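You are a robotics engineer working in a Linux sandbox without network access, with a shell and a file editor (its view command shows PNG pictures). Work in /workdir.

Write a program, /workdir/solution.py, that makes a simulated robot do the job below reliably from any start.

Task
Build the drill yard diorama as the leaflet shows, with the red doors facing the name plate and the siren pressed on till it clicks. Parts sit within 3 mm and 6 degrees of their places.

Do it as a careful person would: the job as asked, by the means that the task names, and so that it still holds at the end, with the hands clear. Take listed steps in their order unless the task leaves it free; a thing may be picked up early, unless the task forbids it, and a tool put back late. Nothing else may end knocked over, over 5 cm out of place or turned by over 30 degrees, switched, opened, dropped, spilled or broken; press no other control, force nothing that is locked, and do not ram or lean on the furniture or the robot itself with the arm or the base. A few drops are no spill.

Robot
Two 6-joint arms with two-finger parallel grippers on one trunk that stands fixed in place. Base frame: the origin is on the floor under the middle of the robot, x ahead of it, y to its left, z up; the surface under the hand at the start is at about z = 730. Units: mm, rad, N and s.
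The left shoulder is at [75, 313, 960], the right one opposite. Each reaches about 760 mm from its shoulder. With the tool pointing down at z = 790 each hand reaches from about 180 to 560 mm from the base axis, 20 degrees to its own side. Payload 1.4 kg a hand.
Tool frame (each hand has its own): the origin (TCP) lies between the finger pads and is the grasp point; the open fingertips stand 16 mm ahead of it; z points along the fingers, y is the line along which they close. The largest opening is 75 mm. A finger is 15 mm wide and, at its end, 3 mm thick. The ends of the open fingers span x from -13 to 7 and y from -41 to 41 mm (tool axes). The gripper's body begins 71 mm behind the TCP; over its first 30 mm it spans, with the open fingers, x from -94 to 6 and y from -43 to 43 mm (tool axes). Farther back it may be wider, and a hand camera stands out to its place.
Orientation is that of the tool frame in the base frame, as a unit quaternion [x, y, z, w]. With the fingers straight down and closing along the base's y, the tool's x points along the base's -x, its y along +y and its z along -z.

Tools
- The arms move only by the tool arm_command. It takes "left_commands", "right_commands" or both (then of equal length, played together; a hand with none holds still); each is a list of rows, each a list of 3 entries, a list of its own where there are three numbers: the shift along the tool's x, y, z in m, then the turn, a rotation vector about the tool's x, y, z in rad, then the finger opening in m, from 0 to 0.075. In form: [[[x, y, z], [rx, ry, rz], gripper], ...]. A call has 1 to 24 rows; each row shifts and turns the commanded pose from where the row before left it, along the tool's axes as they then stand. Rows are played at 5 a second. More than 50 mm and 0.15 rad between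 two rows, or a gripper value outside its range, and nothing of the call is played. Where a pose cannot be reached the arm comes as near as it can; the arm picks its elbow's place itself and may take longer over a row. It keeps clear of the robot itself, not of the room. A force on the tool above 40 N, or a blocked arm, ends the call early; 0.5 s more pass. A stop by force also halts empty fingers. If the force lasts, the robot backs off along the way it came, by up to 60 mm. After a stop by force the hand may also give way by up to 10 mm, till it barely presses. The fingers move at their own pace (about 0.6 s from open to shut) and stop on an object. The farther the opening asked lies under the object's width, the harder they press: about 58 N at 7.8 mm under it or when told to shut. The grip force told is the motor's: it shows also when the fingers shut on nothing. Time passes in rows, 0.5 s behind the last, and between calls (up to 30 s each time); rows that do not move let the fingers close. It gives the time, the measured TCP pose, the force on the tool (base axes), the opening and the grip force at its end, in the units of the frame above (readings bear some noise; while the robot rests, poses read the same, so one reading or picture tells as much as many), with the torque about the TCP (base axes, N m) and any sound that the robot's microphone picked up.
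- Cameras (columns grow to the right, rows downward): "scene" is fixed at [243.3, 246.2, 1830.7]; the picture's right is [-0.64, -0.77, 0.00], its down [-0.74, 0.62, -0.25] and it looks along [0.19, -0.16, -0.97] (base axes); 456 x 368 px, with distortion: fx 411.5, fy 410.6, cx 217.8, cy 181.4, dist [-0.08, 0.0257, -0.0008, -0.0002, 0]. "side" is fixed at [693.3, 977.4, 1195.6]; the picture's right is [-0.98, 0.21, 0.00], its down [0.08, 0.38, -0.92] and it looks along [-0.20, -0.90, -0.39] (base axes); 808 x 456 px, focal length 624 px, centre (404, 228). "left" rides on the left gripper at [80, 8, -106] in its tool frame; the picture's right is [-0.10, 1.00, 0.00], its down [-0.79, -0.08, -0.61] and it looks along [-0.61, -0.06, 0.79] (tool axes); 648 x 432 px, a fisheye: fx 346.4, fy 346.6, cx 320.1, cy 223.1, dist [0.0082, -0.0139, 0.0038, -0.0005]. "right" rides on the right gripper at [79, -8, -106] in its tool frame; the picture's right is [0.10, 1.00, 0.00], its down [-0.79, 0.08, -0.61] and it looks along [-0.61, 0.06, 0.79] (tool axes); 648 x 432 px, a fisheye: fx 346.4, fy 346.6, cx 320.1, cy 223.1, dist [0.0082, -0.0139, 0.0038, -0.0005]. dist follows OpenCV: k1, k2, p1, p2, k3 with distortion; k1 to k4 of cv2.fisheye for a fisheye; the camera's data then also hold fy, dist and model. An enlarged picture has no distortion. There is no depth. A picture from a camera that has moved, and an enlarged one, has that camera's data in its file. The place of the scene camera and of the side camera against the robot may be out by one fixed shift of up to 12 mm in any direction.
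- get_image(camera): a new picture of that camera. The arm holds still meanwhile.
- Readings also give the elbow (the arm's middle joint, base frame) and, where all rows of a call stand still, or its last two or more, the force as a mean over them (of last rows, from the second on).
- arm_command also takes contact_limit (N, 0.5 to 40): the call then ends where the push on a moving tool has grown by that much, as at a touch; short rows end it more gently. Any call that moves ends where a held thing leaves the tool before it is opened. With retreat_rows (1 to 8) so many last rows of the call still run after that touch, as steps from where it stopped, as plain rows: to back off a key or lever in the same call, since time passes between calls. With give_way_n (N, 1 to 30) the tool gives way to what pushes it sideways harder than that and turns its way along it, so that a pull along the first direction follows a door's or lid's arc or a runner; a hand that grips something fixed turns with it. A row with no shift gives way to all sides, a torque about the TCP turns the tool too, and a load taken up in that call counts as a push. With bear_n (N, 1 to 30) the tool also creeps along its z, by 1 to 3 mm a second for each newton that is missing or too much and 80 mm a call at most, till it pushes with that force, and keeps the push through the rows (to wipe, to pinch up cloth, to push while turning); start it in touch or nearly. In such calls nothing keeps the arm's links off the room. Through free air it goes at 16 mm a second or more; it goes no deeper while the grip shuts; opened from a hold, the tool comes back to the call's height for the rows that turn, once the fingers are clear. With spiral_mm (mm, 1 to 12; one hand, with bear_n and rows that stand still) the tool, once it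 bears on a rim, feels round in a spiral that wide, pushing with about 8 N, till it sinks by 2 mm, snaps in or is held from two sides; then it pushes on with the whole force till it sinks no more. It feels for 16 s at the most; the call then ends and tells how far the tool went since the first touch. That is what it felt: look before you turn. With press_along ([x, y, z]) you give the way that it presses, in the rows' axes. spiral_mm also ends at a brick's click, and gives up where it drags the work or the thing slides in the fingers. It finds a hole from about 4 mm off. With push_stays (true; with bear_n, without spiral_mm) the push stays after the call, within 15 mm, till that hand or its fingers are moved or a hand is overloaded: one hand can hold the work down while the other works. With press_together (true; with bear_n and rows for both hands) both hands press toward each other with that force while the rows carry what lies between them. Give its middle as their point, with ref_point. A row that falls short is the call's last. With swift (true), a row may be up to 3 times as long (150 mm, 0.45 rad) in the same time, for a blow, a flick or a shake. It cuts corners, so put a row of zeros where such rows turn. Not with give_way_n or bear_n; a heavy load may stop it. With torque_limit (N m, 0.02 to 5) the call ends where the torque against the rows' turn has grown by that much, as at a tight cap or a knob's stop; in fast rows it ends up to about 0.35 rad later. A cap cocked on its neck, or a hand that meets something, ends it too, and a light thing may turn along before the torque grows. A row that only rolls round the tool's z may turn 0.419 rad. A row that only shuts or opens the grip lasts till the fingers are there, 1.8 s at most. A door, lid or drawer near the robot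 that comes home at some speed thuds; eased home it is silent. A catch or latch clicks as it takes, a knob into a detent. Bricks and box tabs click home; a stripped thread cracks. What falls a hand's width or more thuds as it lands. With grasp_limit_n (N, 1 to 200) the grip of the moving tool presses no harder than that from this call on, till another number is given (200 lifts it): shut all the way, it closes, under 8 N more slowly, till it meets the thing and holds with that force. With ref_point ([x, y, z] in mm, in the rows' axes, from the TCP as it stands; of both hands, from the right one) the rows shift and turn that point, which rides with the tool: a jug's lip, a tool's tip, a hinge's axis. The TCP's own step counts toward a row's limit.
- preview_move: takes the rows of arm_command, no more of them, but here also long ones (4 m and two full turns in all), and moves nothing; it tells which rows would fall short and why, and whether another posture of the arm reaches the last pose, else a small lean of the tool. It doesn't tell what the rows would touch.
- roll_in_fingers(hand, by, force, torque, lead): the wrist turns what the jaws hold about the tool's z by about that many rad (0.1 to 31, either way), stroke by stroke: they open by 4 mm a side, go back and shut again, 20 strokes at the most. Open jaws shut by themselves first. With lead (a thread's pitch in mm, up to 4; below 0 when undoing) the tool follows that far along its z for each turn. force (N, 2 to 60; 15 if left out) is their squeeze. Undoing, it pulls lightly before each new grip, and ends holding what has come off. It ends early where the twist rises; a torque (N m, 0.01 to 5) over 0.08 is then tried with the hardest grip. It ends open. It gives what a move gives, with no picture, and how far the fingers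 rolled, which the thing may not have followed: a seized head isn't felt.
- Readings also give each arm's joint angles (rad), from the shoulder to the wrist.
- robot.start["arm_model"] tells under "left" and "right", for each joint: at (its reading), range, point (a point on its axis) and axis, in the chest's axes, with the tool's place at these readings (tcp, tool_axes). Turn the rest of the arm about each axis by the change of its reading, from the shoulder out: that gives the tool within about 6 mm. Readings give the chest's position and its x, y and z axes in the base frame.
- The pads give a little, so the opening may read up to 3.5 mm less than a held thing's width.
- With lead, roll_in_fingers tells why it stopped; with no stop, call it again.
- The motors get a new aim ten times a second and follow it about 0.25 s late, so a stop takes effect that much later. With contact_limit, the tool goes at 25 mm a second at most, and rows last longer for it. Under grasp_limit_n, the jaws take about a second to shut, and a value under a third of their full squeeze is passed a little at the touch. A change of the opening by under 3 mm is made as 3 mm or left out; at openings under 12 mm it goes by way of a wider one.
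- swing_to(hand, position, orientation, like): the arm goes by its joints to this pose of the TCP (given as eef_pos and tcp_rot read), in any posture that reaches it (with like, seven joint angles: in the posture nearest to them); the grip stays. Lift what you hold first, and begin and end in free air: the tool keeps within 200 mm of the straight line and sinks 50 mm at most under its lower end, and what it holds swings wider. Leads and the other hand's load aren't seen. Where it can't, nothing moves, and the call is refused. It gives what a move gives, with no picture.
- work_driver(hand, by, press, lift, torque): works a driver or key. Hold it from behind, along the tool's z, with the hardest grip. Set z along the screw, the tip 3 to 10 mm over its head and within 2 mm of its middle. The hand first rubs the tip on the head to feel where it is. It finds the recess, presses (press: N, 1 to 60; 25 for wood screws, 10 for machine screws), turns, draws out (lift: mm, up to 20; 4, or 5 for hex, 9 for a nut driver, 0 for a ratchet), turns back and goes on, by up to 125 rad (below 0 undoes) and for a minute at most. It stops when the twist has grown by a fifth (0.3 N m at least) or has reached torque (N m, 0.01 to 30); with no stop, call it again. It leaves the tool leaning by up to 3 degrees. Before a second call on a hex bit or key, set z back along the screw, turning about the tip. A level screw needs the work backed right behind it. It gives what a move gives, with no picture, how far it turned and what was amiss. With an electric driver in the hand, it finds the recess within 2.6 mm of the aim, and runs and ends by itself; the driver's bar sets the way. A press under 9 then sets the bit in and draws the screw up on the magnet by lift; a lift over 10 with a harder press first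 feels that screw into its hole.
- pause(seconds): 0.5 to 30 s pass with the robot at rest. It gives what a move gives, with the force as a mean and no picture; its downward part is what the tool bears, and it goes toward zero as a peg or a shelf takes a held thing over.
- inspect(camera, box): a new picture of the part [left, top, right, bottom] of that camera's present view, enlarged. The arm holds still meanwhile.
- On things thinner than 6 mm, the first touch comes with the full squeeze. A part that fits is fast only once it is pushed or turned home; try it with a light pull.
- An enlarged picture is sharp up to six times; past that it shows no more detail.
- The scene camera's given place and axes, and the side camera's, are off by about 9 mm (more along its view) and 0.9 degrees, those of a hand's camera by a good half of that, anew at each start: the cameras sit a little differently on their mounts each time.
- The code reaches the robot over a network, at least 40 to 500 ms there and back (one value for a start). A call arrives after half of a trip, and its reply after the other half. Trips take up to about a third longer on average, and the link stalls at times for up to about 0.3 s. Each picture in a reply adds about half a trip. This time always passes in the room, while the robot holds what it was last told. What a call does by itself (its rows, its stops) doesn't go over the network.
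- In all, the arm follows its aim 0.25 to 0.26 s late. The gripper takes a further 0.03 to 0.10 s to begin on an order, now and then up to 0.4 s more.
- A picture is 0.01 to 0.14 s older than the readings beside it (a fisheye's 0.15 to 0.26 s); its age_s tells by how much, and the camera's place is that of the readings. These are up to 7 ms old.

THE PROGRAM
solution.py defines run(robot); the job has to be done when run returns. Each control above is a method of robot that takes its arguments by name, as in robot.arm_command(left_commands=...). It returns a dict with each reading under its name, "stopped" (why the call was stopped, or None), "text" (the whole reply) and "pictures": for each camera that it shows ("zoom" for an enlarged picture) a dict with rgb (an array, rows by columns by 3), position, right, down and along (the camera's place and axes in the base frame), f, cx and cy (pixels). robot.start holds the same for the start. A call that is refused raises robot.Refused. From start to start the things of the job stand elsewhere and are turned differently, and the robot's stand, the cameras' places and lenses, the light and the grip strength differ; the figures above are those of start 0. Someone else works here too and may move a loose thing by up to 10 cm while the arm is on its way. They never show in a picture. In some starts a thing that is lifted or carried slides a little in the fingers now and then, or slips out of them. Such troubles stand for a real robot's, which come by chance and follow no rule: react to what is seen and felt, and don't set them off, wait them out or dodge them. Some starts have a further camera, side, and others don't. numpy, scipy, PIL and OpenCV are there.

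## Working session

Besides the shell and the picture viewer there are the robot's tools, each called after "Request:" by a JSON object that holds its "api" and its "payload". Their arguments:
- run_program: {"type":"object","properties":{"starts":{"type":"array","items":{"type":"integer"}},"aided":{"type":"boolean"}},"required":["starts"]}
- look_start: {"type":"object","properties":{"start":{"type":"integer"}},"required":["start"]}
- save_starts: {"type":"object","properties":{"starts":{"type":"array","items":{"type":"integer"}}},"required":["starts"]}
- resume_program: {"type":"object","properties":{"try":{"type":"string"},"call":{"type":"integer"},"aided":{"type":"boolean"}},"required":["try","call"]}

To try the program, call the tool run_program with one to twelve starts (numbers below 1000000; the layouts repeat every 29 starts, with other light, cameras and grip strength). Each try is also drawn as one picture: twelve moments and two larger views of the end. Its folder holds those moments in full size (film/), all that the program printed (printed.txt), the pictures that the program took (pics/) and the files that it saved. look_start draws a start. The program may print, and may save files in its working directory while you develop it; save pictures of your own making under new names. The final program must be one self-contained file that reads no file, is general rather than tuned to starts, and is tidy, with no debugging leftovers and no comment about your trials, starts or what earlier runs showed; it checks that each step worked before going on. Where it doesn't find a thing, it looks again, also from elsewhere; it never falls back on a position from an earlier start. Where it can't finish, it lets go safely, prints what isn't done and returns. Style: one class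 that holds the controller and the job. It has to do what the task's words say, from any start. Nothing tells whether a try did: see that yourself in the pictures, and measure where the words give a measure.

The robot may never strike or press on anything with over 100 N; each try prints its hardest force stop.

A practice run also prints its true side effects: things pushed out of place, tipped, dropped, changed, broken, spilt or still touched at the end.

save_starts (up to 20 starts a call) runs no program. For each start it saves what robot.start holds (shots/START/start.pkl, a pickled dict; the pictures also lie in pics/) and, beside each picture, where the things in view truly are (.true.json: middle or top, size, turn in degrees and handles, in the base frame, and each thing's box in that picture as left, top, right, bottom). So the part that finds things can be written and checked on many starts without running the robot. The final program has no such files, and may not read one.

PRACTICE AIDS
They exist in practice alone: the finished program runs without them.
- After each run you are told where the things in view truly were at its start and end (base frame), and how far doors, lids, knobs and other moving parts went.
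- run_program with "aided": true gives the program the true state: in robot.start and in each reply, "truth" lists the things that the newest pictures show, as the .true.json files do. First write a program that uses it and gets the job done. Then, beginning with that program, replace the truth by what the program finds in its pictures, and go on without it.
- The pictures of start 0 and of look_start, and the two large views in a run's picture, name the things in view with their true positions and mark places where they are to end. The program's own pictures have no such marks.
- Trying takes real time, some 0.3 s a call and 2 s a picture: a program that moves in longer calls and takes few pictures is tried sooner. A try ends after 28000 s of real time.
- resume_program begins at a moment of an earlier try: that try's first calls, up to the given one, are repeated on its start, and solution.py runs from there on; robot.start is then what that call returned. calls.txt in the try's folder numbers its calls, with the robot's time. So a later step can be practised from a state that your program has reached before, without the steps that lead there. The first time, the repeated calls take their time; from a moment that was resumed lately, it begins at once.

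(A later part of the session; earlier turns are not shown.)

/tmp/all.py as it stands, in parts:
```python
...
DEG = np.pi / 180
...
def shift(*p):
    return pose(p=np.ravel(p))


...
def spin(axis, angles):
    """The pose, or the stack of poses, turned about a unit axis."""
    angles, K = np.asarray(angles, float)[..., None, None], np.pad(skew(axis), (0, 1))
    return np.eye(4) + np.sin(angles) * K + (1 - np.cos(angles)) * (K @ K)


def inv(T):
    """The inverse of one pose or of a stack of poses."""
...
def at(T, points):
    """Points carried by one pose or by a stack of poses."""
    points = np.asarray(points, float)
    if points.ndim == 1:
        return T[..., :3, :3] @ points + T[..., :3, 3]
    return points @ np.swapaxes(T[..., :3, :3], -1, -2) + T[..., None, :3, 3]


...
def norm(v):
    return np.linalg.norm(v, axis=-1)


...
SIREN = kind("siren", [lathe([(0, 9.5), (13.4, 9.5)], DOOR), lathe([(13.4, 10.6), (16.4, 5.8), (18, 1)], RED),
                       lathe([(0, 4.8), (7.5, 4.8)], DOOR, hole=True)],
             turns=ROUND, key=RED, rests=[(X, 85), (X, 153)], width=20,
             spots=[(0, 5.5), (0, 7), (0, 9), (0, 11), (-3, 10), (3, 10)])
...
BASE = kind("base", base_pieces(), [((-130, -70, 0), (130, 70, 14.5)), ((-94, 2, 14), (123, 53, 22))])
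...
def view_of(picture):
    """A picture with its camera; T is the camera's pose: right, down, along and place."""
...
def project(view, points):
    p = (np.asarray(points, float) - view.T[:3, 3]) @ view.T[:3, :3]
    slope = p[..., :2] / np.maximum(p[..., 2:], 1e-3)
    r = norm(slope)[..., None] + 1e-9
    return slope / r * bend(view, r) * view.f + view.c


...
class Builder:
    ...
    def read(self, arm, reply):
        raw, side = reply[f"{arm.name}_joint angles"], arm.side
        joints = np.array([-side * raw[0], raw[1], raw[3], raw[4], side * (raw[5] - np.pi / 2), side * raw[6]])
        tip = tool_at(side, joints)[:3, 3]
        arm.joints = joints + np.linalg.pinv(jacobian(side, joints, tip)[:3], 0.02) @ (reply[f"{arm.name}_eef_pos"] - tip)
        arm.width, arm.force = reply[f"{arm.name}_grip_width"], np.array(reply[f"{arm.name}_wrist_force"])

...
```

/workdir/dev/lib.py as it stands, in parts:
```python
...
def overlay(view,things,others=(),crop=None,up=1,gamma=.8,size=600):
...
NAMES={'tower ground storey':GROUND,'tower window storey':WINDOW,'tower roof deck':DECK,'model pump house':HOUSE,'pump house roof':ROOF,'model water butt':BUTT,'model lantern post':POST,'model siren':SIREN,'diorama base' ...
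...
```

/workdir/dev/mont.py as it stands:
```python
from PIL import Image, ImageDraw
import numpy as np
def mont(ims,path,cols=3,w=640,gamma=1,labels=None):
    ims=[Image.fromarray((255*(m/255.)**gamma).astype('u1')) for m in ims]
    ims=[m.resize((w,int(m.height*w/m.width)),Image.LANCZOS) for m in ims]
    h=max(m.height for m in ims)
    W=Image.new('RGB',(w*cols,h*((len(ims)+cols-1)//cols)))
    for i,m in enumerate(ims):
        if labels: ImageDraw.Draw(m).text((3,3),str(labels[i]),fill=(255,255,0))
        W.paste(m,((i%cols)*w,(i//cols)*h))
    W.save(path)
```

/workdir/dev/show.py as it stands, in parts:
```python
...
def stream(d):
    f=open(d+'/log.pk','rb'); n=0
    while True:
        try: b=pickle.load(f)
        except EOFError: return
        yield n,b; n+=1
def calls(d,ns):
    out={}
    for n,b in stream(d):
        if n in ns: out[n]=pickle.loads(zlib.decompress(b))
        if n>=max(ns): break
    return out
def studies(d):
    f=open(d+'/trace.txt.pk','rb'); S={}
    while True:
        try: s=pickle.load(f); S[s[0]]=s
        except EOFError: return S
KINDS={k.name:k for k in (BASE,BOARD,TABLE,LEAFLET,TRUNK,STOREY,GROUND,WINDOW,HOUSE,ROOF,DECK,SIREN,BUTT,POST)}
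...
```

Request:
{"api": "run_program", "payload": {"starts": [0,4,8,9,12,21], "aided": true}}

```text
start 0: the program ran to its end; ended at 157 s after 92 calls; force stops 0; side effects: none; picture: runs/016_start0/film.png
truly, at the start (base frame, mm): tower ground storey middle [377.0, 228.0, 768.0], turned -3.0 degrees; tower window storey middle [572.0, 283.0, 768.0], turned 165.0 degrees; tower window storey middle [685.0, 310.0, 766.0], turned -157.0 degrees; tower roof deck middle [451.0, 475.0, 754.0], turned -131.0 degrees; model pump house middle [680.0, 145.0, 766.0], turned -108.0 degrees; pump house roof middle [350.0, -110.0, 752.0], turned -128.0 degrees; model water butt middle [408.0, -292.0, 749.0], turned -163.0 degrees; model lantern post middle [542.0, -217.0, 787.0], turned -90.0 degrees; model lantern post middle [602.0, -217.0, 787.0], turned -90.0 degrees; model siren middle [393.0, 14.0, 748.0], turned -132.0 degrees; diorama base middle [512.0, 103.0, 750.0], turned -90.0 degrees; diorama project board middle [512.0, 103.0, 739.0], turned -90.0 degrees
truly, at the end (base frame, mm): tower ground storey middle [377.0, 228.0, 768.0], turned -3.0 degrees; tower window storey middle [572.0, 283.0, 768.0], turned 165.0 degrees; tower window storey middle [685.0, 310.0, 766.0], turned -157.0 degrees; tower roof deck middle [451.0, 475.0, 754.0], turned -131.0 degrees; model pump house middle [680.0, 145.0, 766.0], turned -108.0 degrees; pump house roof middle [350.0, -110.0, 752.0], turned -128.0 degrees; model water butt middle [546.0, -1.0, 772.0], turned -102.0 degrees; model lantern post middle [542.0, -217.0, 787.0], turned -90.0 degrees; model lantern post middle [602.0, -217.0, 787.0], turned -90.0 degrees; model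 siren middle [393.0, 14.0, 748.0], turned -132.0 degrees
Setback: no hand can take the pump house to its place
Setback: no hand can take the pump house to its place
Setback: no hand can take the pump house to its place
Setback: no hand can take the pump house to its place
Setback: no hand can take the pump house to its place
Setback: no hand can take the pump house to its place
Setback: no hand can take the pump house to its place
Setback: no hand can take the pump house to its place
Setback: no hand can take the pump house to its place
Setback: no hand can take the pump house to its place
Not in place: pump house, roof, ground storey, window storey, window storey, roof deck, siren, lantern post, lantern post.
done 1 real 597 cpu 37 sim 157

start 4: the program ran to its end; ended at 1007 s after 845 calls; force stops 0; side effects: ground storey is still touched; picture: runs/016_start4/film.png
truly, at the start (base frame, mm): tower ground storey middle [343.0, 222.0, 768.0], turned -92.0 degrees; tower window storey middle [639.0, 161.0, 765.0], turned -114.0 degrees; tower window storey middle [609.0, 420.0, 768.0], turned 111.0 degrees; tower roof deck middle [380.0, 459.0, 754.0], turned 61.0 degrees; model pump house middle [482.0, -301.0, 763.0], turned 6.0 degrees; pump house roof middle [413.0, -99.0, 752.0], turned 58.0 degrees; model water butt middle [348.0, -208.0, 758.0], turned 165.0 degrees; model lantern post middle [492.0, -217.0, 787.0], turned -90.0 degrees; model lantern post middle [552.0, -217.0, 787.0], turned -90.0 degrees; model siren middle [285.0, -104.0, 740.0], turned -89.0 degrees; diorama base middle [462.0, 103.0, 750.0], turned -90.0 degrees; diorama project board middle [462.0, 103.0, 739.0], turned -90.0 degrees
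truly, at the end (base frame, mm): tower ground storey middle [488.0, 178.0, 792.0], turned -90.0 degrees; tower window storey middle [641.0, 161.0, 765.0], turned -113.0 degrees; tower window storey middle [609.0, 420.0, 768.0], turned 111.0 degrees; tower roof deck middle [380.0, 459.0, 754.0], turned 61.0 degrees; model pump house middle [489.0, 74.0, 781.0], turned -90.0 degrees; pump house roof middle [489.0, 74.0, 814.0], turned 90.0 degrees; model water butt middle [497.0, -1.0, 772.0], turned -48.0 degrees; model lantern post middle [492.0, -217.0, 787.0], turned -90.0 degrees; model lantern post middle [552.0, -217.0, 787.0], turned -90.0 degrees; model siren middle [285.0, -104.0, 740.0], turned -89.0 degrees; diorama base middle [463.0, 103.0, 750.0], turned -90.0 degrees; diorama project board middle [462.0, 103.0, 739.0], turned -90.0 degrees; diorama leaflet middle [781.0, 115.0, 863.0], turned -90.0 degrees
Setback: the right arm does not reach that far
Setback: the ground storey does not go into its place
Setback: the ground storey does not go into its place
Setback: the ground storey does not go into its place
Setback: the ground storey does not go into its place
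Setback: the ground storey does not go into its place
Setback: the ground storey does not go into its place
Setback: the ground storey does not go into its place
Setback: the ground storey does not go into its place
Setback: the ground storey does not go into its place
^^^^^^^^^^^^^^^^^^^
  File "/workdir/dev/rec.py", line 13, in call
    if s.time>s.sim or time.time()>s.real: raise Cap('cap')
                                           ^^^^^^^^^^^^^^^^
rec.Cap: cap

done 3 real 6000 cpu 131 sim 1006

start 8: the program ran to its end; ended at 790 s after 560 calls; force stops 0; side effects: none; picture: runs/016_start8/film.png
truly, at the start (base frame, mm): tower ground storey middle [333.0, 28.0, 768.0], turned 72.0 degrees; tower window storey middle [583.0, 344.0, 768.0], turned 89.0 degrees; tower window storey middle [435.0, 408.0, 765.0], turned 41.0 degrees; tower roof deck middle [333.0, 323.0, 754.0], turned -73.0 degrees; model pump house middle [616.0, -29.0, 767.0], turned -90.0 degrees; pump house roof middle [467.0, -212.0, 752.0], turned -90.0 degrees; model water butt middle [422.0, -408.0, 744.0], turned 6.0 degrees; model lantern post middle [492.0, -317.0, 787.0], turned -90.0 degrees; model lantern post middle [552.0, -317.0, 787.0], turned -90.0 degrees; model siren middle [323.0, -114.0, 748.0], turned 32.0 degrees; diorama base middle [462.0, 3.0, 750.0], turned -90.0 degrees; diorama project board middle [462.0, 3.0, 739.0], turned -90.0 degrees
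truly, at the end (base frame, mm): tower ground storey middle [333.0, 28.0, 768.0], turned 72.0 degrees; tower window storey middle [583.0, 344.0, 768.0], turned 89.0 degrees; tower window storey middle [435.0, 408.0, 765.0], turned 41.0 degrees; tower roof deck middle [333.0, 323.0, 754.0], turned -73.0 degrees; model pump house middle [616.0, -29.0, 767.0], turned -90.0 degrees; pump house roof middle [467.0, -212.0, 752.0], turned -90.0 degrees; model water butt middle [342.0, -275.0, 758.0], turned 110.0 degrees; model lantern post middle [492.0, -317.0, 787.0], turned -90.0 degrees; model lantern post middle [552.0, -317.0, 787.0], turned -90.0 degrees; model siren middle [323.0, -114.0, 748.0], turned 32.0 degrees; diorama base middle [462.0, 3.0, 750.0], turned -90.0 degrees; diorama project board middle [462.0, 3.0, 739.0], turned -90.0 degrees
Setback: the place for the water butt is not to be seen
Setback: the place for the water butt is not to be seen
Setback: the place for the water butt is not to be seen
Setback: the place for the water butt is not to be seen
Setback: the water butt does not go into its place
Setback: the place for the water butt is not to be seen
Setback: the place for the water butt is not to be seen
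Setback: the place for the water butt is not to be seen
Setback: the place for the water butt is not to be seen
Setback: the water butt does not go into its place
Not in place: water butt, pump house, roof, ground storey, window storey, window storey, roof deck, siren, lantern post, lantern post.
done 0 real 3838 cpu 120 sim 789

start 9: the program ran to its end; ended at 534 s after 287 calls; force stops 0; side effects: upper storey broken; upper storey broken; picture: runs/016_start9/film.png
truly, at the start (base frame, mm): tower ground storey middle [362.0, 303.0, 768.0], turned -90.0 degrees; tower window storey middle [541.0, 224.0, 768.0], turned 27.0 degrees; tower window storey middle [565.0, 109.0, 768.0], turned -10.0 degrees; tower roof deck middle [335.0, 474.0, 754.0], turned 55.0 degrees; model pump house middle [585.0, -198.0, 765.0], turned 7.0 degrees; pump house roof middle [248.0, -57.0, 752.0], turned 157.0 degrees; model water butt middle [346.0, -236.0, 758.0], turned -166.0 degrees; model lantern post middle [442.0, -217.0, 787.0], turned -90.0 degrees; model lantern post middle [502.0, -217.0, 787.0], turned -90.0 degrees; model siren middle [242.0, 23.0, 739.0], turned 49.0 degrees; diorama base middle [412.0, 103.0, 750.0], turned -90.0 degrees; diorama project board middle [412.0, 103.0, 739.0], turned -90.0 degrees
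truly, at the end (base frame, mm): tower ground storey middle [436.0, 175.0, 782.0], turned -91.0 degrees; tower window storey middle [-8350.0, 4100.0, -59971.0], turned 27.0 degrees; tower window storey middle [-8350.0, 5100.0, -59971.0], turned -10.0 degrees; tower roof deck middle [335.0, 474.0, 754.0], turned 55.0 degrees; model pump house middle [438.0, 75.0, 781.0], turned -90.0 degrees; pump house roof middle [438.0, 75.0, 814.0], turned -90.0 degrees; model water butt middle [446.0, -1.0, 772.0], turned 74.0 degrees; model lantern post middle [442.0, -217.0, 787.0], turned -90.0 degrees; model lantern post middle [502.0, -217.0, 787.0], turned -90.0 degrees; model siren middle [242.0, 23.0, 739.0], turned 49.0 degrees
Setback: the left arm was stopped: stopped in row 2 (left hand): the held thing left the tool; the commanded pose is now the measured one
Setback: the storey is not where it was
Setback: the left arm was stopped: stopped in row 2 (left hand): the held thing left the tool; the commanded pose is now the measured one
Setback: the storey is not where it was
Setback: the storey is not where it was
Setback: the storey is not where it was
Setback: the storey is not where it was
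Setback: the storey is not where it was
Setback: the storey is not where it was
Setback: the storey is not where it was
Not in place: window storey, window storey, roof deck, siren, lantern post, lantern post.
done 4 real 2149 cpu 67 sim 533

start 12: the program ran to its end; ended at 217 s after 162 calls; force stops 0; side effects: house roof broken; picture: runs/016_start12/film.png
truly, at the start (base frame, mm): tower ground storey middle [308.0, 255.0, 768.0], turned 89.0 degrees; tower window storey middle [543.0, 116.0, 768.0], turned -31.0 degrees; tower window storey middle [520.0, 421.0, 768.0], turned -169.0 degrees; tower roof deck middle [321.0, 370.0, 754.0], turned -59.0 degrees; model pump house middle [542.0, -79.0, 767.0], turned -85.0 degrees; pump house roof middle [243.0, -18.0, 751.0], turned 179.0 degrees; model water butt middle [328.0, -291.0, 758.0], turned -88.0 degrees; model lantern post middle [442.0, -267.0, 787.0], turned -90.0 degrees; model lantern post middle [502.0, -267.0, 787.0], turned -90.0 degrees; model siren middle [384.0, -171.0, 748.0], turned 28.0 degrees; diorama base middle [412.0, 53.0, 750.0], turned -90.0 degrees; diorama project board middle [412.0, 53.0, 739.0], turned -90.0 degrees
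truly, at the end (base frame, mm): tower ground storey middle [308.0, 255.0, 768.0], turned 89.0 degrees; tower window storey middle [543.0, 116.0, 768.0], turned -31.0 degrees; tower window storey middle [520.0, 421.0, 768.0], turned -169.0 degrees; tower roof deck middle [321.0, 370.0, 754.0], turned -59.0 degrees; model pump house middle [438.0, 25.0, 781.0], turned -90.0 degrees; pump house roof middle [-8355.0, 7047.0, -59987.0], turned -179.0 degrees; model water butt middle [446.0, -51.0, 772.0], turned 137.0 degrees; model lantern post middle [442.0, -267.0, 787.0], turned -90.0 degrees; model lantern post middle [502.0, -267.0, 787.0], turned -90.0 degrees; model siren middle [384.0, -171.0, 748.0], turned 28.0 degrees; diorama base middle [412.0, 53.0, 750.0], turned -90.0 degrees
Setback: the water butt is not where it was
Setback: the left arm was stopped: stopped in row 2 (left hand): the held thing left the tool; the commanded pose is now the measured one
Setback: the roof is not where it was
Setback: no hand can take the roof to its place
Setback: no hand can take the roof to its place
Setback: no hand can take the roof to its place
Setback: no hand can take the roof to its place
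Setback: no hand can take the roof to its place
Setback: no hand can take the roof to its place
Setback: no hand can take the roof to its place
Setback: no hand can take the roof to its place
Not in place: roof, ground storey, window storey, window storey, roof deck, siren, lantern post, lantern post.
done 2 real 912 cpu 47 sim 217

start 21: the program ran to its end; ended at 1078 s after 662 calls; force stops 1, the hardest at 40 N; side effects: upper storey broken; upper storey broken; picture: runs/016_start21/film.png
truly, at the start (base frame, mm): tower ground storey middle [332.0, 129.0, 768.0], turned 115.0 degrees; tower window storey middle [650.0, -16.0, 764.0], turned -7.0 degrees; tower window storey middle [579.0, 392.0, 768.0], turned -147.0 degrees; tower roof deck middle [360.0, 307.0, 754.0], turned -46.0 degrees; model pump house middle [607.0, -135.0, 767.0], turned 115.0 degrees; pump house roof middle [330.0, -84.0, 752.0], turned 72.0 degrees; model water butt middle [390.0, -326.0, 758.0], turned -111.0 degrees; model lantern post middle [492.0, -267.0, 787.0], turned -90.0 degrees; model lantern post middle [552.0, -267.0, 787.0], turned -90.0 degrees; model siren middle [288.0, -172.0, 739.0], turned -140.0 degrees; diorama base middle [462.0, 53.0, 750.0], turned -90.0 degrees; diorama project board middle [462.0, 53.0, 739.0], turned -90.0 degrees
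truly, at the end (base frame, mm): tower ground storey middle [490.0, 125.0, 782.0], turned -91.0 degrees; tower window storey middle [-8329.0, 4053.0, -60000.0], turned -96.0 degrees; tower window storey middle [-8328.0, 5055.0, -60006.0], turned -100.0 degrees; tower roof deck middle [270.0, 160.0, 746.0], turned 164.0 degrees; model pump house middle [490.0, 25.0, 781.0], turned -91.0 degrees; pump house roof middle [490.0, 25.0, 814.0], turned 89.0 degrees; model water butt middle [497.0, -51.0, 772.0], turned 99.0 degrees; model lantern post middle [492.0, -267.0, 787.0], turned -90.0 degrees; model lantern post middle [552.0, -267.0, 787.0], turned -90.0 degrees; model siren middle [340.0, -116.0, 748.0], turned 87.0 degrees
Setback: the ground storey does not go into its place
Setback: the ground storey does not go into its place
Setback: the left arm was stopped: stopped in row 2 (left hand): the arm was blocked; the commanded pose is now the measured one
Setback: the left arm was stopped: stopped in row 2 (left hand): the force on the tool passed its limit at 40 N (the readings are from after the stop); the commanded pose is now the measured one
Setback: the place for the siren is not to be seen
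Setback: the place for the siren is not to be seen
Setback: the siren does not go into its place
Setback: there is no place for the siren
Setback: there is no place for the siren
Setback: there is no place for the siren
Setback: there is no place for the siren
Setback: there is no place for the siren
Setback: there is no place for the siren
Setback: there is no place for the siren
Setback: there is no place for the siren
Setback: there is no place for the siren
Not in place: window storey, window storey, roof deck, siren, lantern post, lantern post.
done 4 real 5198 cpu 291 sim 1077
```

```bash
cd /workdir; for s in 9 12; do echo == $s; grep -B4 -A1 "left the tool" runs/016_start$s/trace.txt | cut -c1-150 | head -14; done; echo == 21; grep -E "grip 0|heard|!!|SEATED" runs/016_start21/trace.txt | cut -c1-140 | head -30; grep -n "grasp_limit" -r src; cd dev; python3 - <<'E'
exec(open('lib.py').read())
exec('import zlib'+open('show.py').read().split("if __name__")[0].split('import zlib')[1])
for s in (9,12,21,4):
    out=[]
    for n,b in stream('/workdir/runs/016_start%d'%s):
        if len(b)>30000: continue
        name,k,r=pickle.loads(zlib.decompress(b))
        if k and 'grasp_limit_n' in k:
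            h='left' if 'left_commands' in k else 'right'; out.append((n,r[h+'_grip_width'],r[h+'_grip_force']))
    print(s,out[:10])
E
```

```text
== 9
204   336   see left base 0.54/250 1.8mm 0.3d; window 0.62/229 1.1mm 1.0d
206   339   see left base 0.48/201 1.5mm 0.2d; window 0.61/231 0.7mm 0.3d
206   339     miss [-1.2 -3.2 -3.2] [ 0.1 -0.3 -0.3] 3.2 step [  0   5   0   0 -19  -8]
207   341     miss [ 0.9 -0.4  0.4] [ 1.2 -0.8  0.3] 1.1 step [ 0  0  0 -5  0  6]
208   343   !! RuntimeError('the left arm was stopped: stopped in row 2 (left hand): the held thing left the tool; the commanded pose is now the measu
208   343  withdraw left
--
242   409     -> left at [571.1 109.9 731.5] pinch [ 0.  0. 26.] tilt 15 
244   415   see left base 0.66/73 0.8mm 0.1d; window 0.66/223 1.3mm 0.4d
246   418   see left base 0.53/48 1.6mm 0.2d; window 0.60/224 0.6mm 0.1d
246   418     miss [ 1.4 -0.3  0.8] [-0.1 -0.2  0.4] 1.2 step [ 0  0  0 -5  0  0]
247   421   !! RuntimeError('the left arm was stopped: stopped in row 2 (left hand): the held thing left the tool; the commanded pose is now the measu
247   421  withdraw left
== 12
144   171     -> left at [256.5 -21.1 733.8] pinch [32.  0.  8.] tilt 7 
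147   181   see left base 0.46/249 4.9mm 0.5d; board 0.48/246 1.8mm 0.1d; roof 0.65/247 2.7mm 0.8d; NO ground 0.73/35 0.4mm 0.0d
149   183   see left base 0.47/231 2.2mm 0.4d; board 0.53/246 1.8mm 0.2d; roof 0.59/247 0.3mm 0.9d; NO window 0.71/13 0.0mm 0.0d
149   183     miss [-1.1 -1.1 -0.6] [-0.2 -1.  -0.4] 1.4 step [-8  0  0  0  9  7]
150   185   !! RuntimeError('the left arm was stopped: stopped in row 2 (left hand): the held thing left the tool; the commanded pose is now the measu
150   185  withdraw left
== 21
 43    80   grip 0 -> 28.8
 64   105  SEATED water butt
 70   116   grip 0 -> 54.2
 87   151   grip 0 -> 51.7
130   206  SEATED pump house
137   224   grip 0 -> 57.3
159   252  SEATED roof
166   265   grip 0 -> 55.4
249   366   !! RuntimeError('the ground storey does not go into its place')
314   443   !! RuntimeError('the ground storey does not go into its place')
341   476  SEATED ground storey
351   498   grip 0 -> 58.4
383   541  SEATED window storey
390   558   grip 0 -> 55.4
406   580  SEATED window storey
413   593   grip 0 -> 57.3
429   614  SEATED roof deck
438   634   grip 0 -> 19.3
466   691   grip 0 -> 19.3
494   724     grip 0 -> 19.3
505   738   !! RuntimeError('the left arm was stopped: stopped in row 2 (left hand): the arm was blocked; the commanded pose is now the meas
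522   756     grip 0 -> 19.3
534   771   !! RuntimeError('the left arm was stopped: stopped in row 2 (left hand): the force on the tool passed its limit at 40 N (the rea
538   776   !! RuntimeError('the place for the siren is not to be seen')
542   785   !! RuntimeError('the place for the siren is not to be seen')
645   896   !! RuntimeError('the siren does not go into its place')
646   899   !! RuntimeError('there is no place for the siren')
647   918   !! RuntimeError('there is no place for the siren')
648   936   !! RuntimeError('there is no place for the siren')
649   956   !! RuntimeError('there is no place for the siren')
src/i_hands.py:35:        self.grip(arm, 0, grasp_limit_n=CARRYING_GRIP)
src/i_hands.py:123:        self.grip(arm, 0, grasp_limit_n=PRESSING_GRIP)
9 [(33, 28.1, 34.2), (68, 51.7, 37.1), (87, 51.4, 38.3), (137, 57.5, 34.7), (160, 55.4, 33.9), (208, 34.6, 0.0), (247, 29.6, 0.0)]
12 [(39, 29.0, 39.5), (78, 51.5, 40.5), (150, 40.6, 0.1)]
21 [(43, 28.8, 35.8), (70, 54.2, 35.3), (87, 51.7, 36.8), (137, 57.3, 34.4), (166, 55.4, 35.2), (351, 58.4, 36.1), (390, 55.4, 34.9), (413, 57.3, 34.4), (438, 19.3, 36.4), (466, 19.3, 36.0)]
4 [(32, 28.0, 35.2), (91, 28.8, 35.2), (126, 51.6, 35.0), (156, 51.6, 34.6), (188, 57.2, 34.6), (207, 55.2, 34.9)]
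```

```bash
cd /workdir; sed -n '/pick ground/,$p' runs/016_start4/trace.txt | cut -c1-150 | head -48; cd dev; cat > tt.py <<'E'
"""tt.py RUN name n n n: truth of a thing at those calls, against the base, with the belief."""
exec(open('/workdir/dev/lib.py').read())
exec('import zlib'+open('/workdir/dev/show.py').read().split("if __name__")[0].split('import zlib')[1])
d=glob.glob('/workdir/runs/'+sys.argv[1])[0]; ns=[int(a) for a in sys.argv[3:]]; C=calls(d,ns); S=studies(d)
for n in ns:
    tr=C[n][2].get('truth') or []; B=[t for t in tr if t['name']=='diorama base']
    print(n,[(t['centre'],t['yaw'],t['tilt']) for t in tr if sys.argv[2] in t['name']],'base',B and (B[0]['centre'],B[0]['yaw']))
    if n in S:
        th=S[n][4]; b=[T for a,T in th if a=='base'][0]; off=np.array(B[0]['centre'])-at(b,BASE.middle) if B else 0
        print('    belief',[((at(T,KINDS[a].middle)+off).round(1).tolist(),round(np.arctan2(T[1,0],T[0,0])/DEG,1),round(np.arccos(T[2,2])/DEG,1)) for a,T in th if sys.argv[2] in a],'base yaw %.1f'%(np.arctan2(b[1,0],b[0,0])/DEG))
E
```

```text
202   290  pick ground storey ground storey
202   290   plan_pick ground storey ground storey 
202   290     -> left at [347.  217.2 736.7] pinch [ 0.  0. 26.] tilt 1 
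204   294   see left base 0.56/219 2.7mm 0.4d; ground 0.59/226 0.3mm 0.3d; NO window 0.70/20 0.1mm 0.0d; NO roof d 0.36/29 0.1mm 0.0d
206   297   see left base 0.51/225 1.9mm 0.3d; ground 0.59/221 0.5mm 0.3d; NO pump h 0.68/64 0.3mm 0.1d
206   297     miss [-0.3  0.5 -2.8] [0.5 0.4 0.6] 1.4 step [ 0 10  0 -4  3 11]
207   299   grip 0 -> 55.2
209   301   see left base 0.56/222 1.3mm 0.2d; ground 0.55/223 2.3mm 0.7d
209   301  put left ground storey
209   301   plan_put left ground storey
209   301     -> base [488.5 166.1 747.9] tilt 0
211   304   see left base 0.55/239 1.6mm 0.2d; ground 0.52/222 0.4mm 0.2d
211   304   aim left 
213   306    see left base 0.60/251 0.4mm 0.1d; ground 0.51/222 0.1mm 0.1d
213   306      miss [-0.3 -1.1  0. ] [-0.   0.2  0.1] 1.6 step [ 0  0  0  0 -5  0]
213   306   lower left 
215   308    see left base 0.58/250 1.5mm 0.2d; ground 0.51/221 0.1mm 0.1d
215   308      misfit [-0.4  0.3  6.2] 0.7d
215   308      miss [ 0.4 -0.3 -8.7] [ 0.  -0.7  0.2] 10.9 step [  0  20   0 -17   0   0]
217   311    see left base 0.59/252 0.4mm 0.1d; ground 0.51/220 0.1mm 0.1d
217   311      misfit [0.1 0.1 2.5] 0.6d
217   311      miss [-0.1 -0.1 -5. ] [-0.  -0.6  0.2] 6.3 step [ 0 12  0 -9  0  0]
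218   313      F [-2.2 -0.1  5.2] [489.2 165.8 791.8]
219   313    see left base 0.59/252 0.2mm 0.0d; ground 0.51/220 0.1mm 0.1d
219   313      misfit [0.2 0.1 2.5] 0.6d
219   313   aim left 
221   315    see left base 0.61/253 0.5mm 0.1d; ground 0.51/223 0.1mm 0.2d
221   315      miss [ 1.4 -1.2  3. ] [-0.2 -0.5  0. ] 2.0 step [ 0 -7  0  0 -4  3]
223   317    see left base 0.59/251 0.8mm 0.1d; ground 0.52/221 0.0mm 0.0d
223   317      miss [-0.6 -0.3 -1. ] [ 0.2 -0.1 -0.2] 0.8 step [ 0  0  0  0  0 -4]
223   317   lower left 
225   319    see left base 0.59/252 0.5mm 0.0d; ground 0.52/222 0.1mm 0.1d
225   319      misfit [-0.4  0.4  6.7] 1.1d
225   319      miss [ 0.4 -0.4 -9.2] [-0.  -1.  -0.3] 11.6 step [  0  22   0 -20   0 -11]
227   321    see left base 0.58/252 0.3mm 0.1d; ground 0.51/220 0.1mm 0.2d
227   321      misfit [0.1 0.1 2.6] 0.9d
227   321      miss [-0.1 -0.1 -5.1] [-0.1 -0.8  0.4] 6.4 step [ 0 12  0 -9  0  0]
229   324    see left base 0.58/253 0.2mm 0.0d; ground 0.52/220 0.0mm 0.0d
229   324      misfit [0.1 0.1 2.6] 0.9d
229   324   aim left 
231   326    see left base 0.60/252 0.9mm 0.1d; ground 0.52/221 0.2mm 0.2d
231   326      miss [ 1.9 -1.7  1.3] [-0.2 -0.3  0.2] 2.9 step [ 0  0  0 -6 -7  3]
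233   328    see left base 0.59/252 0.6mm 0.1d; ground 0.51/221 0.1mm 0.1d
233   328      miss [-0.9 -0.1  0.4] [0.3 0.2 0.1] 1.5 step [0 0 0 4 0 0]
233   328   lower left 
235   330    see left base 0.60/251 0.5mm 0.1d; ground 0.51/222 0.1mm 0.1d
235   330      misfit [ 2.6 -0.3 10.2] 0.3d
235   330   aim left 
```

```bash
cd /workdir/dev; python3 tt.py 016_start4 ground 206 211 213 215 219 235; python3 show.py 016_start4 211 219 crop=130,60,520,400 w=700
```

```text
206 [([343.0, 222.0, 768.0], -92.0, 0)] base ([462.0, 103.0, 750.0], -90.0)
    belief [([345.9, 224.7, 769.9], np.float64(-93.8), np.float64(1.1))] base yaw -91.4
211 [([485.0, 178.0, 803.0], -90.0, 0)] base ([462.0, 103.0, 750.0], -90.0)
    belief [([486.7, 177.0, 805.1], np.float64(-91.0), np.float64(1.0))] base yaw -91.4
213 [([489.0, 176.0, 793.0], -90.0, 1)] base ([462.0, 103.0, 750.0], -90.0)
    belief [([490.2, 174.9, 794.7], np.float64(-91.5), np.float64(0.2))] base yaw -91.4
215 [([486.0, 176.0, 786.0], -90.0, 1)] base ([462.0, 103.0, 750.0], -90.0)
    belief [([487.9, 174.6, 788.4], np.float64(-91.6), np.float64(0.8))] base yaw -91.4
219 [([487.0, 176.0, 783.0], -90.0, 1)] base ([462.0, 103.0, 750.0], -90.0)
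    belief [([488.3, 174.3, 784.7], np.float64(-91.6), np.float64(0.7))] base yaw -91.4
235 [([489.0, 175.0, 790.0], -90.0, 1)] base ([462.0, 103.0, 750.0], -90.0)
    belief [([490.5, 174.1, 792.4], np.float64(-91.6), np.float64(0.2))] base yaw -91.4
```

View /tmp/s.png

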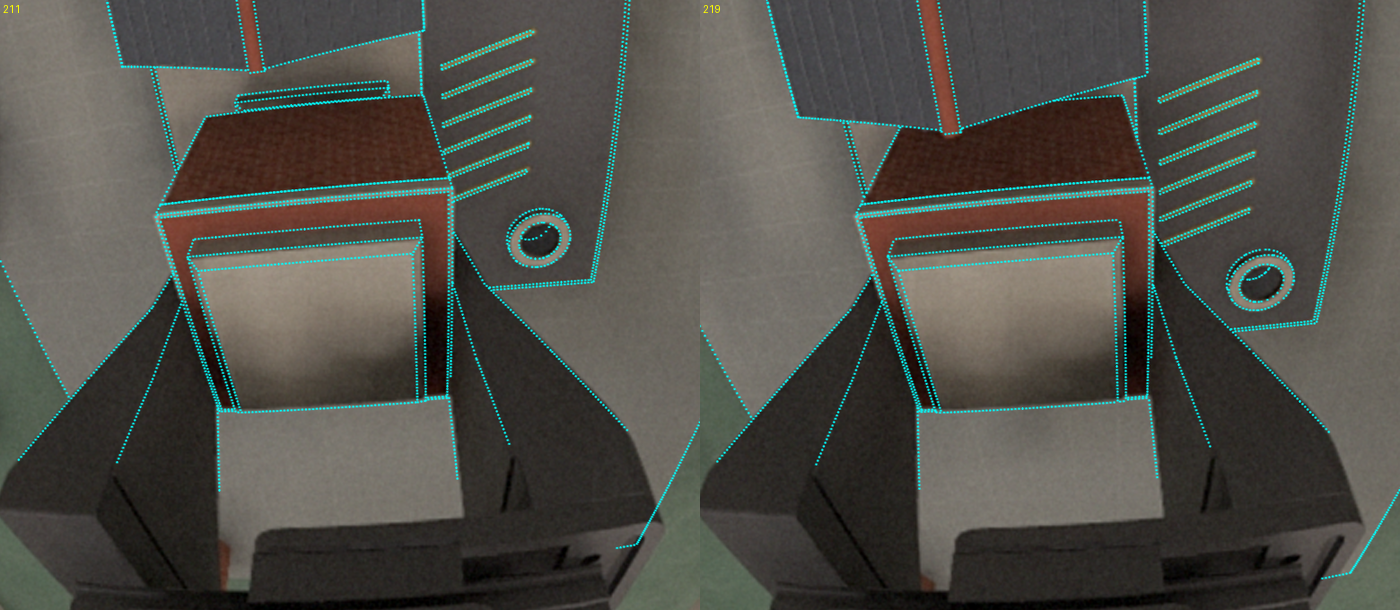

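```bash
cd /workdir/dev; cat > bias.py <<'E'
"""bias.py RUNGLOB: belief minus truth of held parts, against the base."""
exec(open('/workdir/dev/lib.py').read())
exec('import zlib'+open('/workdir/dev/show.py').read().split("if __name__")[0].split('import zlib')[1])
import collections
for d in sorted(glob.glob('/workdir/runs/'+sys.argv[1])):
    S=studies(d); R=collections.defaultdict(list); sizes={}
    for n,b in stream(d):
        if n not in S or not S[n][5] or n<30 or n>480: continue
        tr=pickle.loads(zlib.decompress(b))[2].get('truth') or []; B=[t for t in tr if t['name']=='diorama base']
        th=S[n][4]; Tb=[T for a,T in th if a=='base']
        if not B or not Tb: continue
        M=shift(B[0]['centre'])@spin(Z,B[0]['yaw']*DEG)@shift(-BASE.middle)@inv(Tb[0])
        for a,T in th:
            k=KINDS[a]
            if not k.width or abs(S[n][5][1]-k.width)>3.5 or norm(T[:3,3]-S[n][5][0][:3,3])>70 or norm((T-Tb[0])[:2,3])>150: continue
            c=at(M@T,k.middle); e=[c-t['centre'] for t in tr if NAMES.get(t['name']) is k]
            for t in tr: sizes[t['name']]=t['size']
            if e and norm(np.array(e)).min()<9: R[a].append(e[norm(np.array(e)).argmin()])
    print(d[-11:],'; '.join('%s %s'%(a[:9],np.median(e,0).round(1)) for a,e in R.items()))
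print(sizes)
E
python3 bias.py '016*'; sed -n '/^48[0-9]/,/^54[0-9]/p' ../runs/016_start21/trace.txt | grep -v " see " | cut -c1-130 | head -48
```

```text
/016_start0 water but [ 0.5 -0.5 -0.7]
016_start12 water but [ 0.3 -0.6 -1.9]; pump hous [ 0.7 -0.7  0.6]
016_start21 water but [ 1.2 -0.4 -2.4]; pump hous [ 0.9 -0.4  0.7]; roof [ 0.7 -0.9 -0.3]; ground st [ 0.7 -0.4  1.5]; window st [ 1.7  0.7 -0.1]; roof deck [ 2.6  1.6 -1.6]; siren [ 4.3 -1.4 -2. ]
/016_start4 water but [ 1.  -0.1 -1.8]; pump hous [ 0.3 -0.8  0.5]; roof [ 0.3  0.3 -0.3]; ground st [ 0.6 -0.4  1.8]
/016_start8 water but [ 3.2  4.8 -0.7]
/016_start9 water but [ 0.9 -0.4 -1.8]; pump hous [0.8 0.9 0.8]; roof [ 0.7  1.4 -0.6]; ground st [ 0.6 -0.4  1.7]
{'tower ground storey': [56.0, 56.0, 58.0], 'tower window storey': [56.0, 56.0, 58.0], 'tower roof deck': [58.0, 58.0, 31.0], 'model pump house': [92.0, 52.0, 56.0], 'pump house roof': [98.0, 58.0, 27.0], 'model water butt': [30.0, 30.0, 38.0], 'model lantern post': [15.0, 15.0, 97.0], 'model siren': [21.0, 21.0, 18.0], 'diorama base': [260.0, 140.0, 22.0], 'diorama project board': [760.0, 320.0, 19.0], 'diorama leaflet': [420.0, 193.0, 265.0]}
481   709      miss [-0.4  1.   0.3] [-0.1  0.2  0. ] 2.3 step [  0   0   0   3   0 -13]
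484   712      miss [-0.6  0.9  0.2] [-0.3  0.4  0. ] 2.3 step [  0   0   0   3   0 -10]
487   715      miss [-0.6  0.5  0.3] [-0.5  0.3  0. ] 1.7 step [ 0  0  0  3  0 -3]
487   715   lower left 
490   718      misfit [ 0.2 -0.4  5.3] 1.0d
490   718      miss [-0.2  0.4 -7.8] [-0.9 -0.3  0. ] 9.9 step [  0   0  31 -28   0   0]
493   721      misfit [ 0.  -0.3  0.3] 1.1d
493   721    press left
494   724     grip 0 -> 19.3
496   727       F [ 1.9  0.2 11.9] [470.  127.1 946.7]
497   728       F [ 1.1  0.6 13.2] [469.5 127.1 946.1]
498   729       F [ 0.8 -0.7 14.9] [468.9 127.3 945.6]
499   730       F [ 1.2 -0.5 17.6] [468.2 127.2 944.8]
500   732       F [ 0.5 -0.4 20.5] [466.6 127.8 942.7]
501   733       F [-0.3  0.2 24.8] [466.5 128.  941.9]
502   734       F [ 1.   0.1 25.8] [466.  128.  937.6]
503   735       F [-0.2 -0.4 29.5] [465.9 127.9 936.2]
504   737       F [ 0.3  0.7 31.6] [465.8 128.1 935.7]
505   738   !! RuntimeError('the left arm was stopped: stopped in row 2 (left hand): the arm was blocked; the commanded pose is no
505   738  withdraw left
506   740  withdraw right
506   740  put left siren
506   740   plan_put left siren
506   740     -> roof deck [484.1 124.1 918.3] tilt 20
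509   741   aim left 
512   744      miss [ 1.1 -0.   3.1] [ 0.  -0.4 -0. ] 2.4 step [ 0 -7  0 -3  0 -7]
515   747      miss [ 0.7 -0.5  2.6] [-0.1 -0.   0. ] 2.0 step [ 0 -6  0 -2  0  4]
518   750      miss [ 0.5 -0.4  2.1] [ 0.  0. -0.] 1.5 step [ 0 -4  0  0  0  5]
518   750   lower left 
521   753      misfit [-0.5  0.4  3.5] 1.2d
521   753    press left
522   756     grip 0 -> 19.3
524   758       F [ 1.8 -0.7 11. ] [462.5 132.  938.9]
525   760       F [ 1.2  0.2 14.6] [462.1 131.8 938.2]
526   761       F [ 0.3 -1.6 17.7] [459.8 131.5 937.4]
527   762       F [ 1.  -0.4 20.8] [455.9 132.2 936.7]
528   763       F [-6.7 -1.9 15.9] [401.4 138.6 918.9]
529   764       F [-6.1  0.5 14.7] [373.5 142.  902.2]
530   766       F [-11.   0.  10.] [332.4 152.1 880.9]
531   767       F [-1.5 -0.9  9.4] [357.8 139.1 822. ]
532   768       F [-1.5 -0.9 32.3] [357.  139.6 818.6]
533   770       F [-1.3 -0.1 35. ] [354.7 140.3 816. ]
534   771   !! RuntimeError('the left arm was stopped: stopped in row 2 (left hand): the force on the tool passed its limit at 40 
534   771  withdraw left
535   773  withdraw right
535   773  put left siren
535   773   plan_put left siren
535   773     -> roof deck [484.1 124.  918.3] tilt 19
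```

```bash
cd /workdir/dev; python3 tt.py 016_start21 siren 487 490 493 512 521 | sed 's/np.float64//g'; python3 tt.py 016_start21 deck 487 493 512 521 | sed 's/np.float64//g';  python3 show.py 016_start21 487 493 511 521 cols=4 w=400
```

```text
487 [([477.0, 126.0, 955.0], 89.0, 6)] base ([462.0, 53.0, 750.0], -90.0)
    belief [([488.9, 124.3, 947.3], (-136.3), (0.8))] base yaw -89.8
490 [([476.0, 127.0, 948.0], 89.0, 5)] base ([462.0, 53.0, 750.0], -90.0)
    belief [([488.4, 124.5, 940.8], (-136.3), (1.5))] base yaw -89.8
493 [([476.0, 126.0, 943.0], 89.0, 5)] base ([462.0, 53.0, 750.0], -90.0)
    belief [([488.2, 124.4, 935.7], (-136.3), (1.6))] base yaw -89.8
512 [([475.0, 127.0, 952.0], 89.0, 6)] base ([462.0, 53.0, 750.0], -90.0)
    belief [([487.5, 124.8, 944.2], (-135.9), (1.1))] base yaw -89.8
521 [([476.0, 127.0, 947.0], 89.0, 5)] base ([462.0, 53.0, 750.0], -90.0)
    belief [([487.9, 125.2, 938.7], (-136.4), (2.0))] base yaw -89.8
487 [([485.0, 124.0, 918.0], -1.0, 0)] base ([462.0, 53.0, 750.0], -90.0)
    belief [([487.8, 125.0, 918.5], (89.7), (0.8))] base yaw -89.8
493 [([485.0, 124.0, 918.0], -1.0, 0)] base ([462.0, 53.0, 750.0], -90.0)
    belief [([487.9, 125.0, 918.4], (89.7), (0.8))] base yaw -89.8
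512 [([485.0, 124.0, 918.0], -1.0, 0)] base ([462.0, 53.0, 750.0], -90.0)
    belief [([487.9, 125.0, 918.3], (89.7), (0.8))] base yaw -89.8
521 [([485.0, 124.0, 918.0], -1.0, 0)] base ([462.0, 53.0, 750.0], -90.0)
    belief [([487.9, 124.9, 918.2], (89.7), (0.8))] base yaw -89.8
```

View /tmp/s.png

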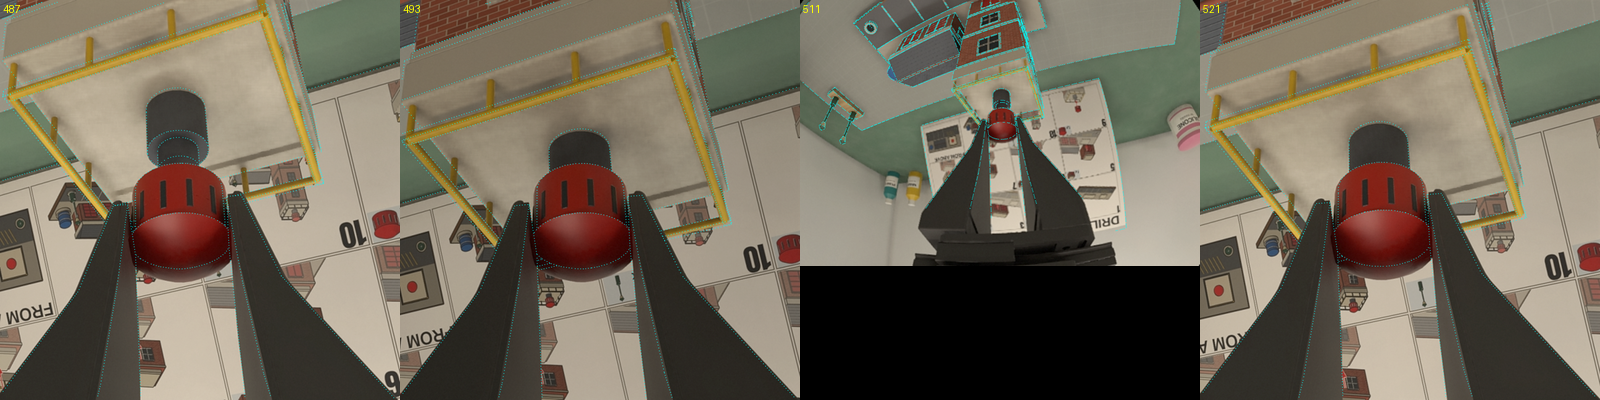

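```bash
cd /workdir/dev; cat > inhand.py <<'E'
"""inhand.py RUN name from to: believed and true middle of a load in the tool's frame."""
exec(open('/workdir/dev/lib.py').read())
exec('import zlib'+open('/workdir/dev/show.py').read().split("if __name__")[0].split('import zlib')[1])
d=glob.glob('/workdir/runs/'+sys.argv[1])[0]; S=studies(d); ns=[n for n in S if int(sys.argv[3])<=n<=int(sys.argv[4]) and S[n][5]]; C=calls(d,ns); B=None
for n in ns:
    tr=C[n][2].get('truth') or []; B=[t for t in tr if t['name']=='diorama base'] or B; th=S[n][4]; tool=S[n][5][0]
    if not B: continue
    M=[T for a,T in th if a=='base'][0]@shift(BASE.middle)@spin(Z,-B[0]['yaw']*DEG)@shift(-np.array(B[0]['centre']))
    a,T=min([(a,T) for a,T in th if sys.argv[2] in a],key=lambda x:norm((x[1]-tool)[:3,3])); k=KINDS[a]
    t=min([t for t in tr if NAMES.get(t['name']) is k],key=lambda t:norm(t['centre']-T[:3,3]),default=None)
    print(n,'w %.0f'%S[n][5][1],at(inv(tool)@T,k.middle).round(1),'axis',(inv(tool)@T)[:3,2],'tilt %.0f'%(np.arccos(T[2,2])/DEG),'| true',t and at(inv(tool)@M,t['centre']).round(1),t and t['tilt'])
E
python3 inhand.py 016_start21 siren 430 481; sed -n '/^43[0-9]/,/^47[0-9]/p' ../runs/016_start21/trace.txt | grep -E "\->|lower|misfit" | cut -c1-130
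```

```text
432 w 40 [-2.9 -2.2 38.6] axis [-0.25  0.01 -0.97] tilt 2 | true [-1.8 -1.4 40.2] 0
435 w 40 [ 3.   6.9 10.2] axis [-0.25 -0.04 -0.97] tilt 2 | true [ 4.   7.6 11.8] 0
440 w 19 [ 3.7  0.  13.2] axis [-0.26  0.   -0.97] tilt 2 | true [ 4.6  1.4 12.6] 1
441 w 19 [ 3.8  0.2 11.1] axis [-0.2   0.   -0.98] tilt 6 | true [ 4.5  1.4 12.7] 1
444 w 19 [ 3.8  0.2 11.1] axis [-0.2   0.   -0.98] tilt 0 | true [ 5.1  0.3 10.7] 4
445 w 19 [ 4.   0.1 10.5] axis [-0.29 -0.01 -0.96] tilt 6 | true [ 5.2  0.3 10.7] 4
447 w 19 [ 4.   0.1 10.6] axis [-0.29 -0.01 -0.96] tilt 0 | true [ 5.1  0.7 10.2] 1
448 w 19 [ 3.7  0.1 11.5] axis [-0.31 -0.01 -0.95] tilt 2 | true [ 5.   0.7 10.4] 1
450 w 19 [ 3.7  0.1 11.5] axis [-0.31 -0.01 -0.95] tilt 1 | true [ 5.4  0.1 10.4] 3
451 w 19 [ 3.3  0.  12.5] axis [-0.33 -0.01 -0.95] tilt 1 | true [ 5.4  0.1 10.4] 3
453 w 19 [ 3.3  0.  12.5] axis [-0.33 -0.01 -0.95] tilt 2 | true [ 5.1 -0.2 10.6] 3
454 w 19 [ 2.9 -0.  13.1] axis [-0.33 -0.01 -0.94] tilt 2 | true [ 5.1 -0.1 10.6] 3
458 w 40 [ 6.2  2.8 45.7] axis [-0.31  0.   -0.95] tilt 0 | true [ 7.   3.7 45.5] 0
461 w 40 [ 2.7  1.  44.7] axis [-0.24  0.01 -0.97] tilt 1 | true [ 3.9  1.2 44.7] 0
464 w 40 [ 6.4 -2.7 20.1] axis [-0.26  0.02 -0.97] tilt 2 | true [ 7.7 -1.9 20.3] 0
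468 w 19 [ 1.   0.  14.9] axis [-0.26  0.   -0.97] tilt 2 | true [ 0.6  0.2 15.5] 0
469 w 19 [-1.3  0.  17.8] axis [-0.3  -0.01 -0.95] tilt 4 | true [ 0.6  0.2 15.6] 0
471 w 19 [-1.3  0.  17.7] axis [-0.3  -0.01 -0.95] tilt 0 | true [ 1.9 -2.1 14.6] 4
472 w 19 [-4.  -0.4 23. ] axis [-0.25  0.01 -0.97] tilt 3 | true [ 1.8 -2.1 14.5] 4
474 w 19 [-4.  -0.4 23. ] axis [-0.25  0.01 -0.97] tilt 1 | true [ 1.7 -1.9 14.6] 1
475 w 19 [-5.5 -0.3 25. ] axis [-0.35 -0.   -0.94] tilt 6 | true [ 1.7 -1.9 14.4] 1
477 w 19 [-5.5 -0.3 25. ] axis [-0.35 -0.   -0.94] tilt 1 | true [ 2.7 -1.7 14.6] 6
478 w 19 [-5.5 -0.3 25. ] axis [-0.35 -0.01 -0.94] tilt 1 | true [ 2.7 -1.7 14.5] 6
480 w 19 [-5.5 -0.3 25. ] axis [-0.35 -0.01 -0.94] tilt 1 | true [ 2.  -2.4 14.4] 6
481 w 19 [-5.5 -0.2 24.9] axis [-0.35 -0.01 -0.94] tilt 1 | true [ 1.7 -2.3 14.2] 6
438   634   grip 0 -> 19.3
441   635     -> board [ 338.6 -113.5  732.6] tilt 11
451   668   lower left 
454   671      misfit [ 2.6 -0.6  0.1] 1.8d
456   676    grip 40 -> 40.2
459   677     -> left at [ 339.2 -115.   731.8] pinch [-0.  0. 11.] tilt 15 
466   691   grip 0 -> 19.3
469   693     -> roof deck [484.2 124.  918.8] tilt 17
```

```bash
cd /workdir/dev; python3 - <<'E'
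exec(open('lib.py').read())
exec('import zlib'+open('show.py').read().split("if __name__")[0].split('import zlib')[1])
ims=[]
for run,n,ov in (('016_start21',469,0),('016_start21',465,0),('014_start7',29,0),('014_start7',29,1),('014_start7',45,0),('014_start7',45,1),('014_start4',44,0),('014_start4',33,0)):
    d='/workdir/runs/'+run; S=studies(d); m=max(k for k in S if k<=n); r=calls(d,[n])[n][2]
    if not r.get('pictures'): n-=1; r=calls(d,[n])[n][2]
    v=view_of(list(r['pictures'].values())[-1]); v.T=S[m][1]; T=[T for a,T in S[m][4] if a=='siren'][0]
    if ov: ims.append(overlay(v,[(SIREN.form,T)],crop=1.5,size=400,gamma=.55)); continue
    u=project(v,at(T,SIREN.corners)); c=(u.min(0)+u.max(0))/2; h=np.ptp(u,axis=0).max()*.75; k=200/h
    ims.append(cv2.warpAffine((255*(v.rgb/255.)**.55).astype('u1'),np.array([[k,0,200-k*c[0]],[0,k,200-k*c[1]]]),(400,400),flags=cv2.INTER_CUBIC))
mont(ims,'/tmp/s.png',cols=4,w=400)
E
```

```text
(no output)
```

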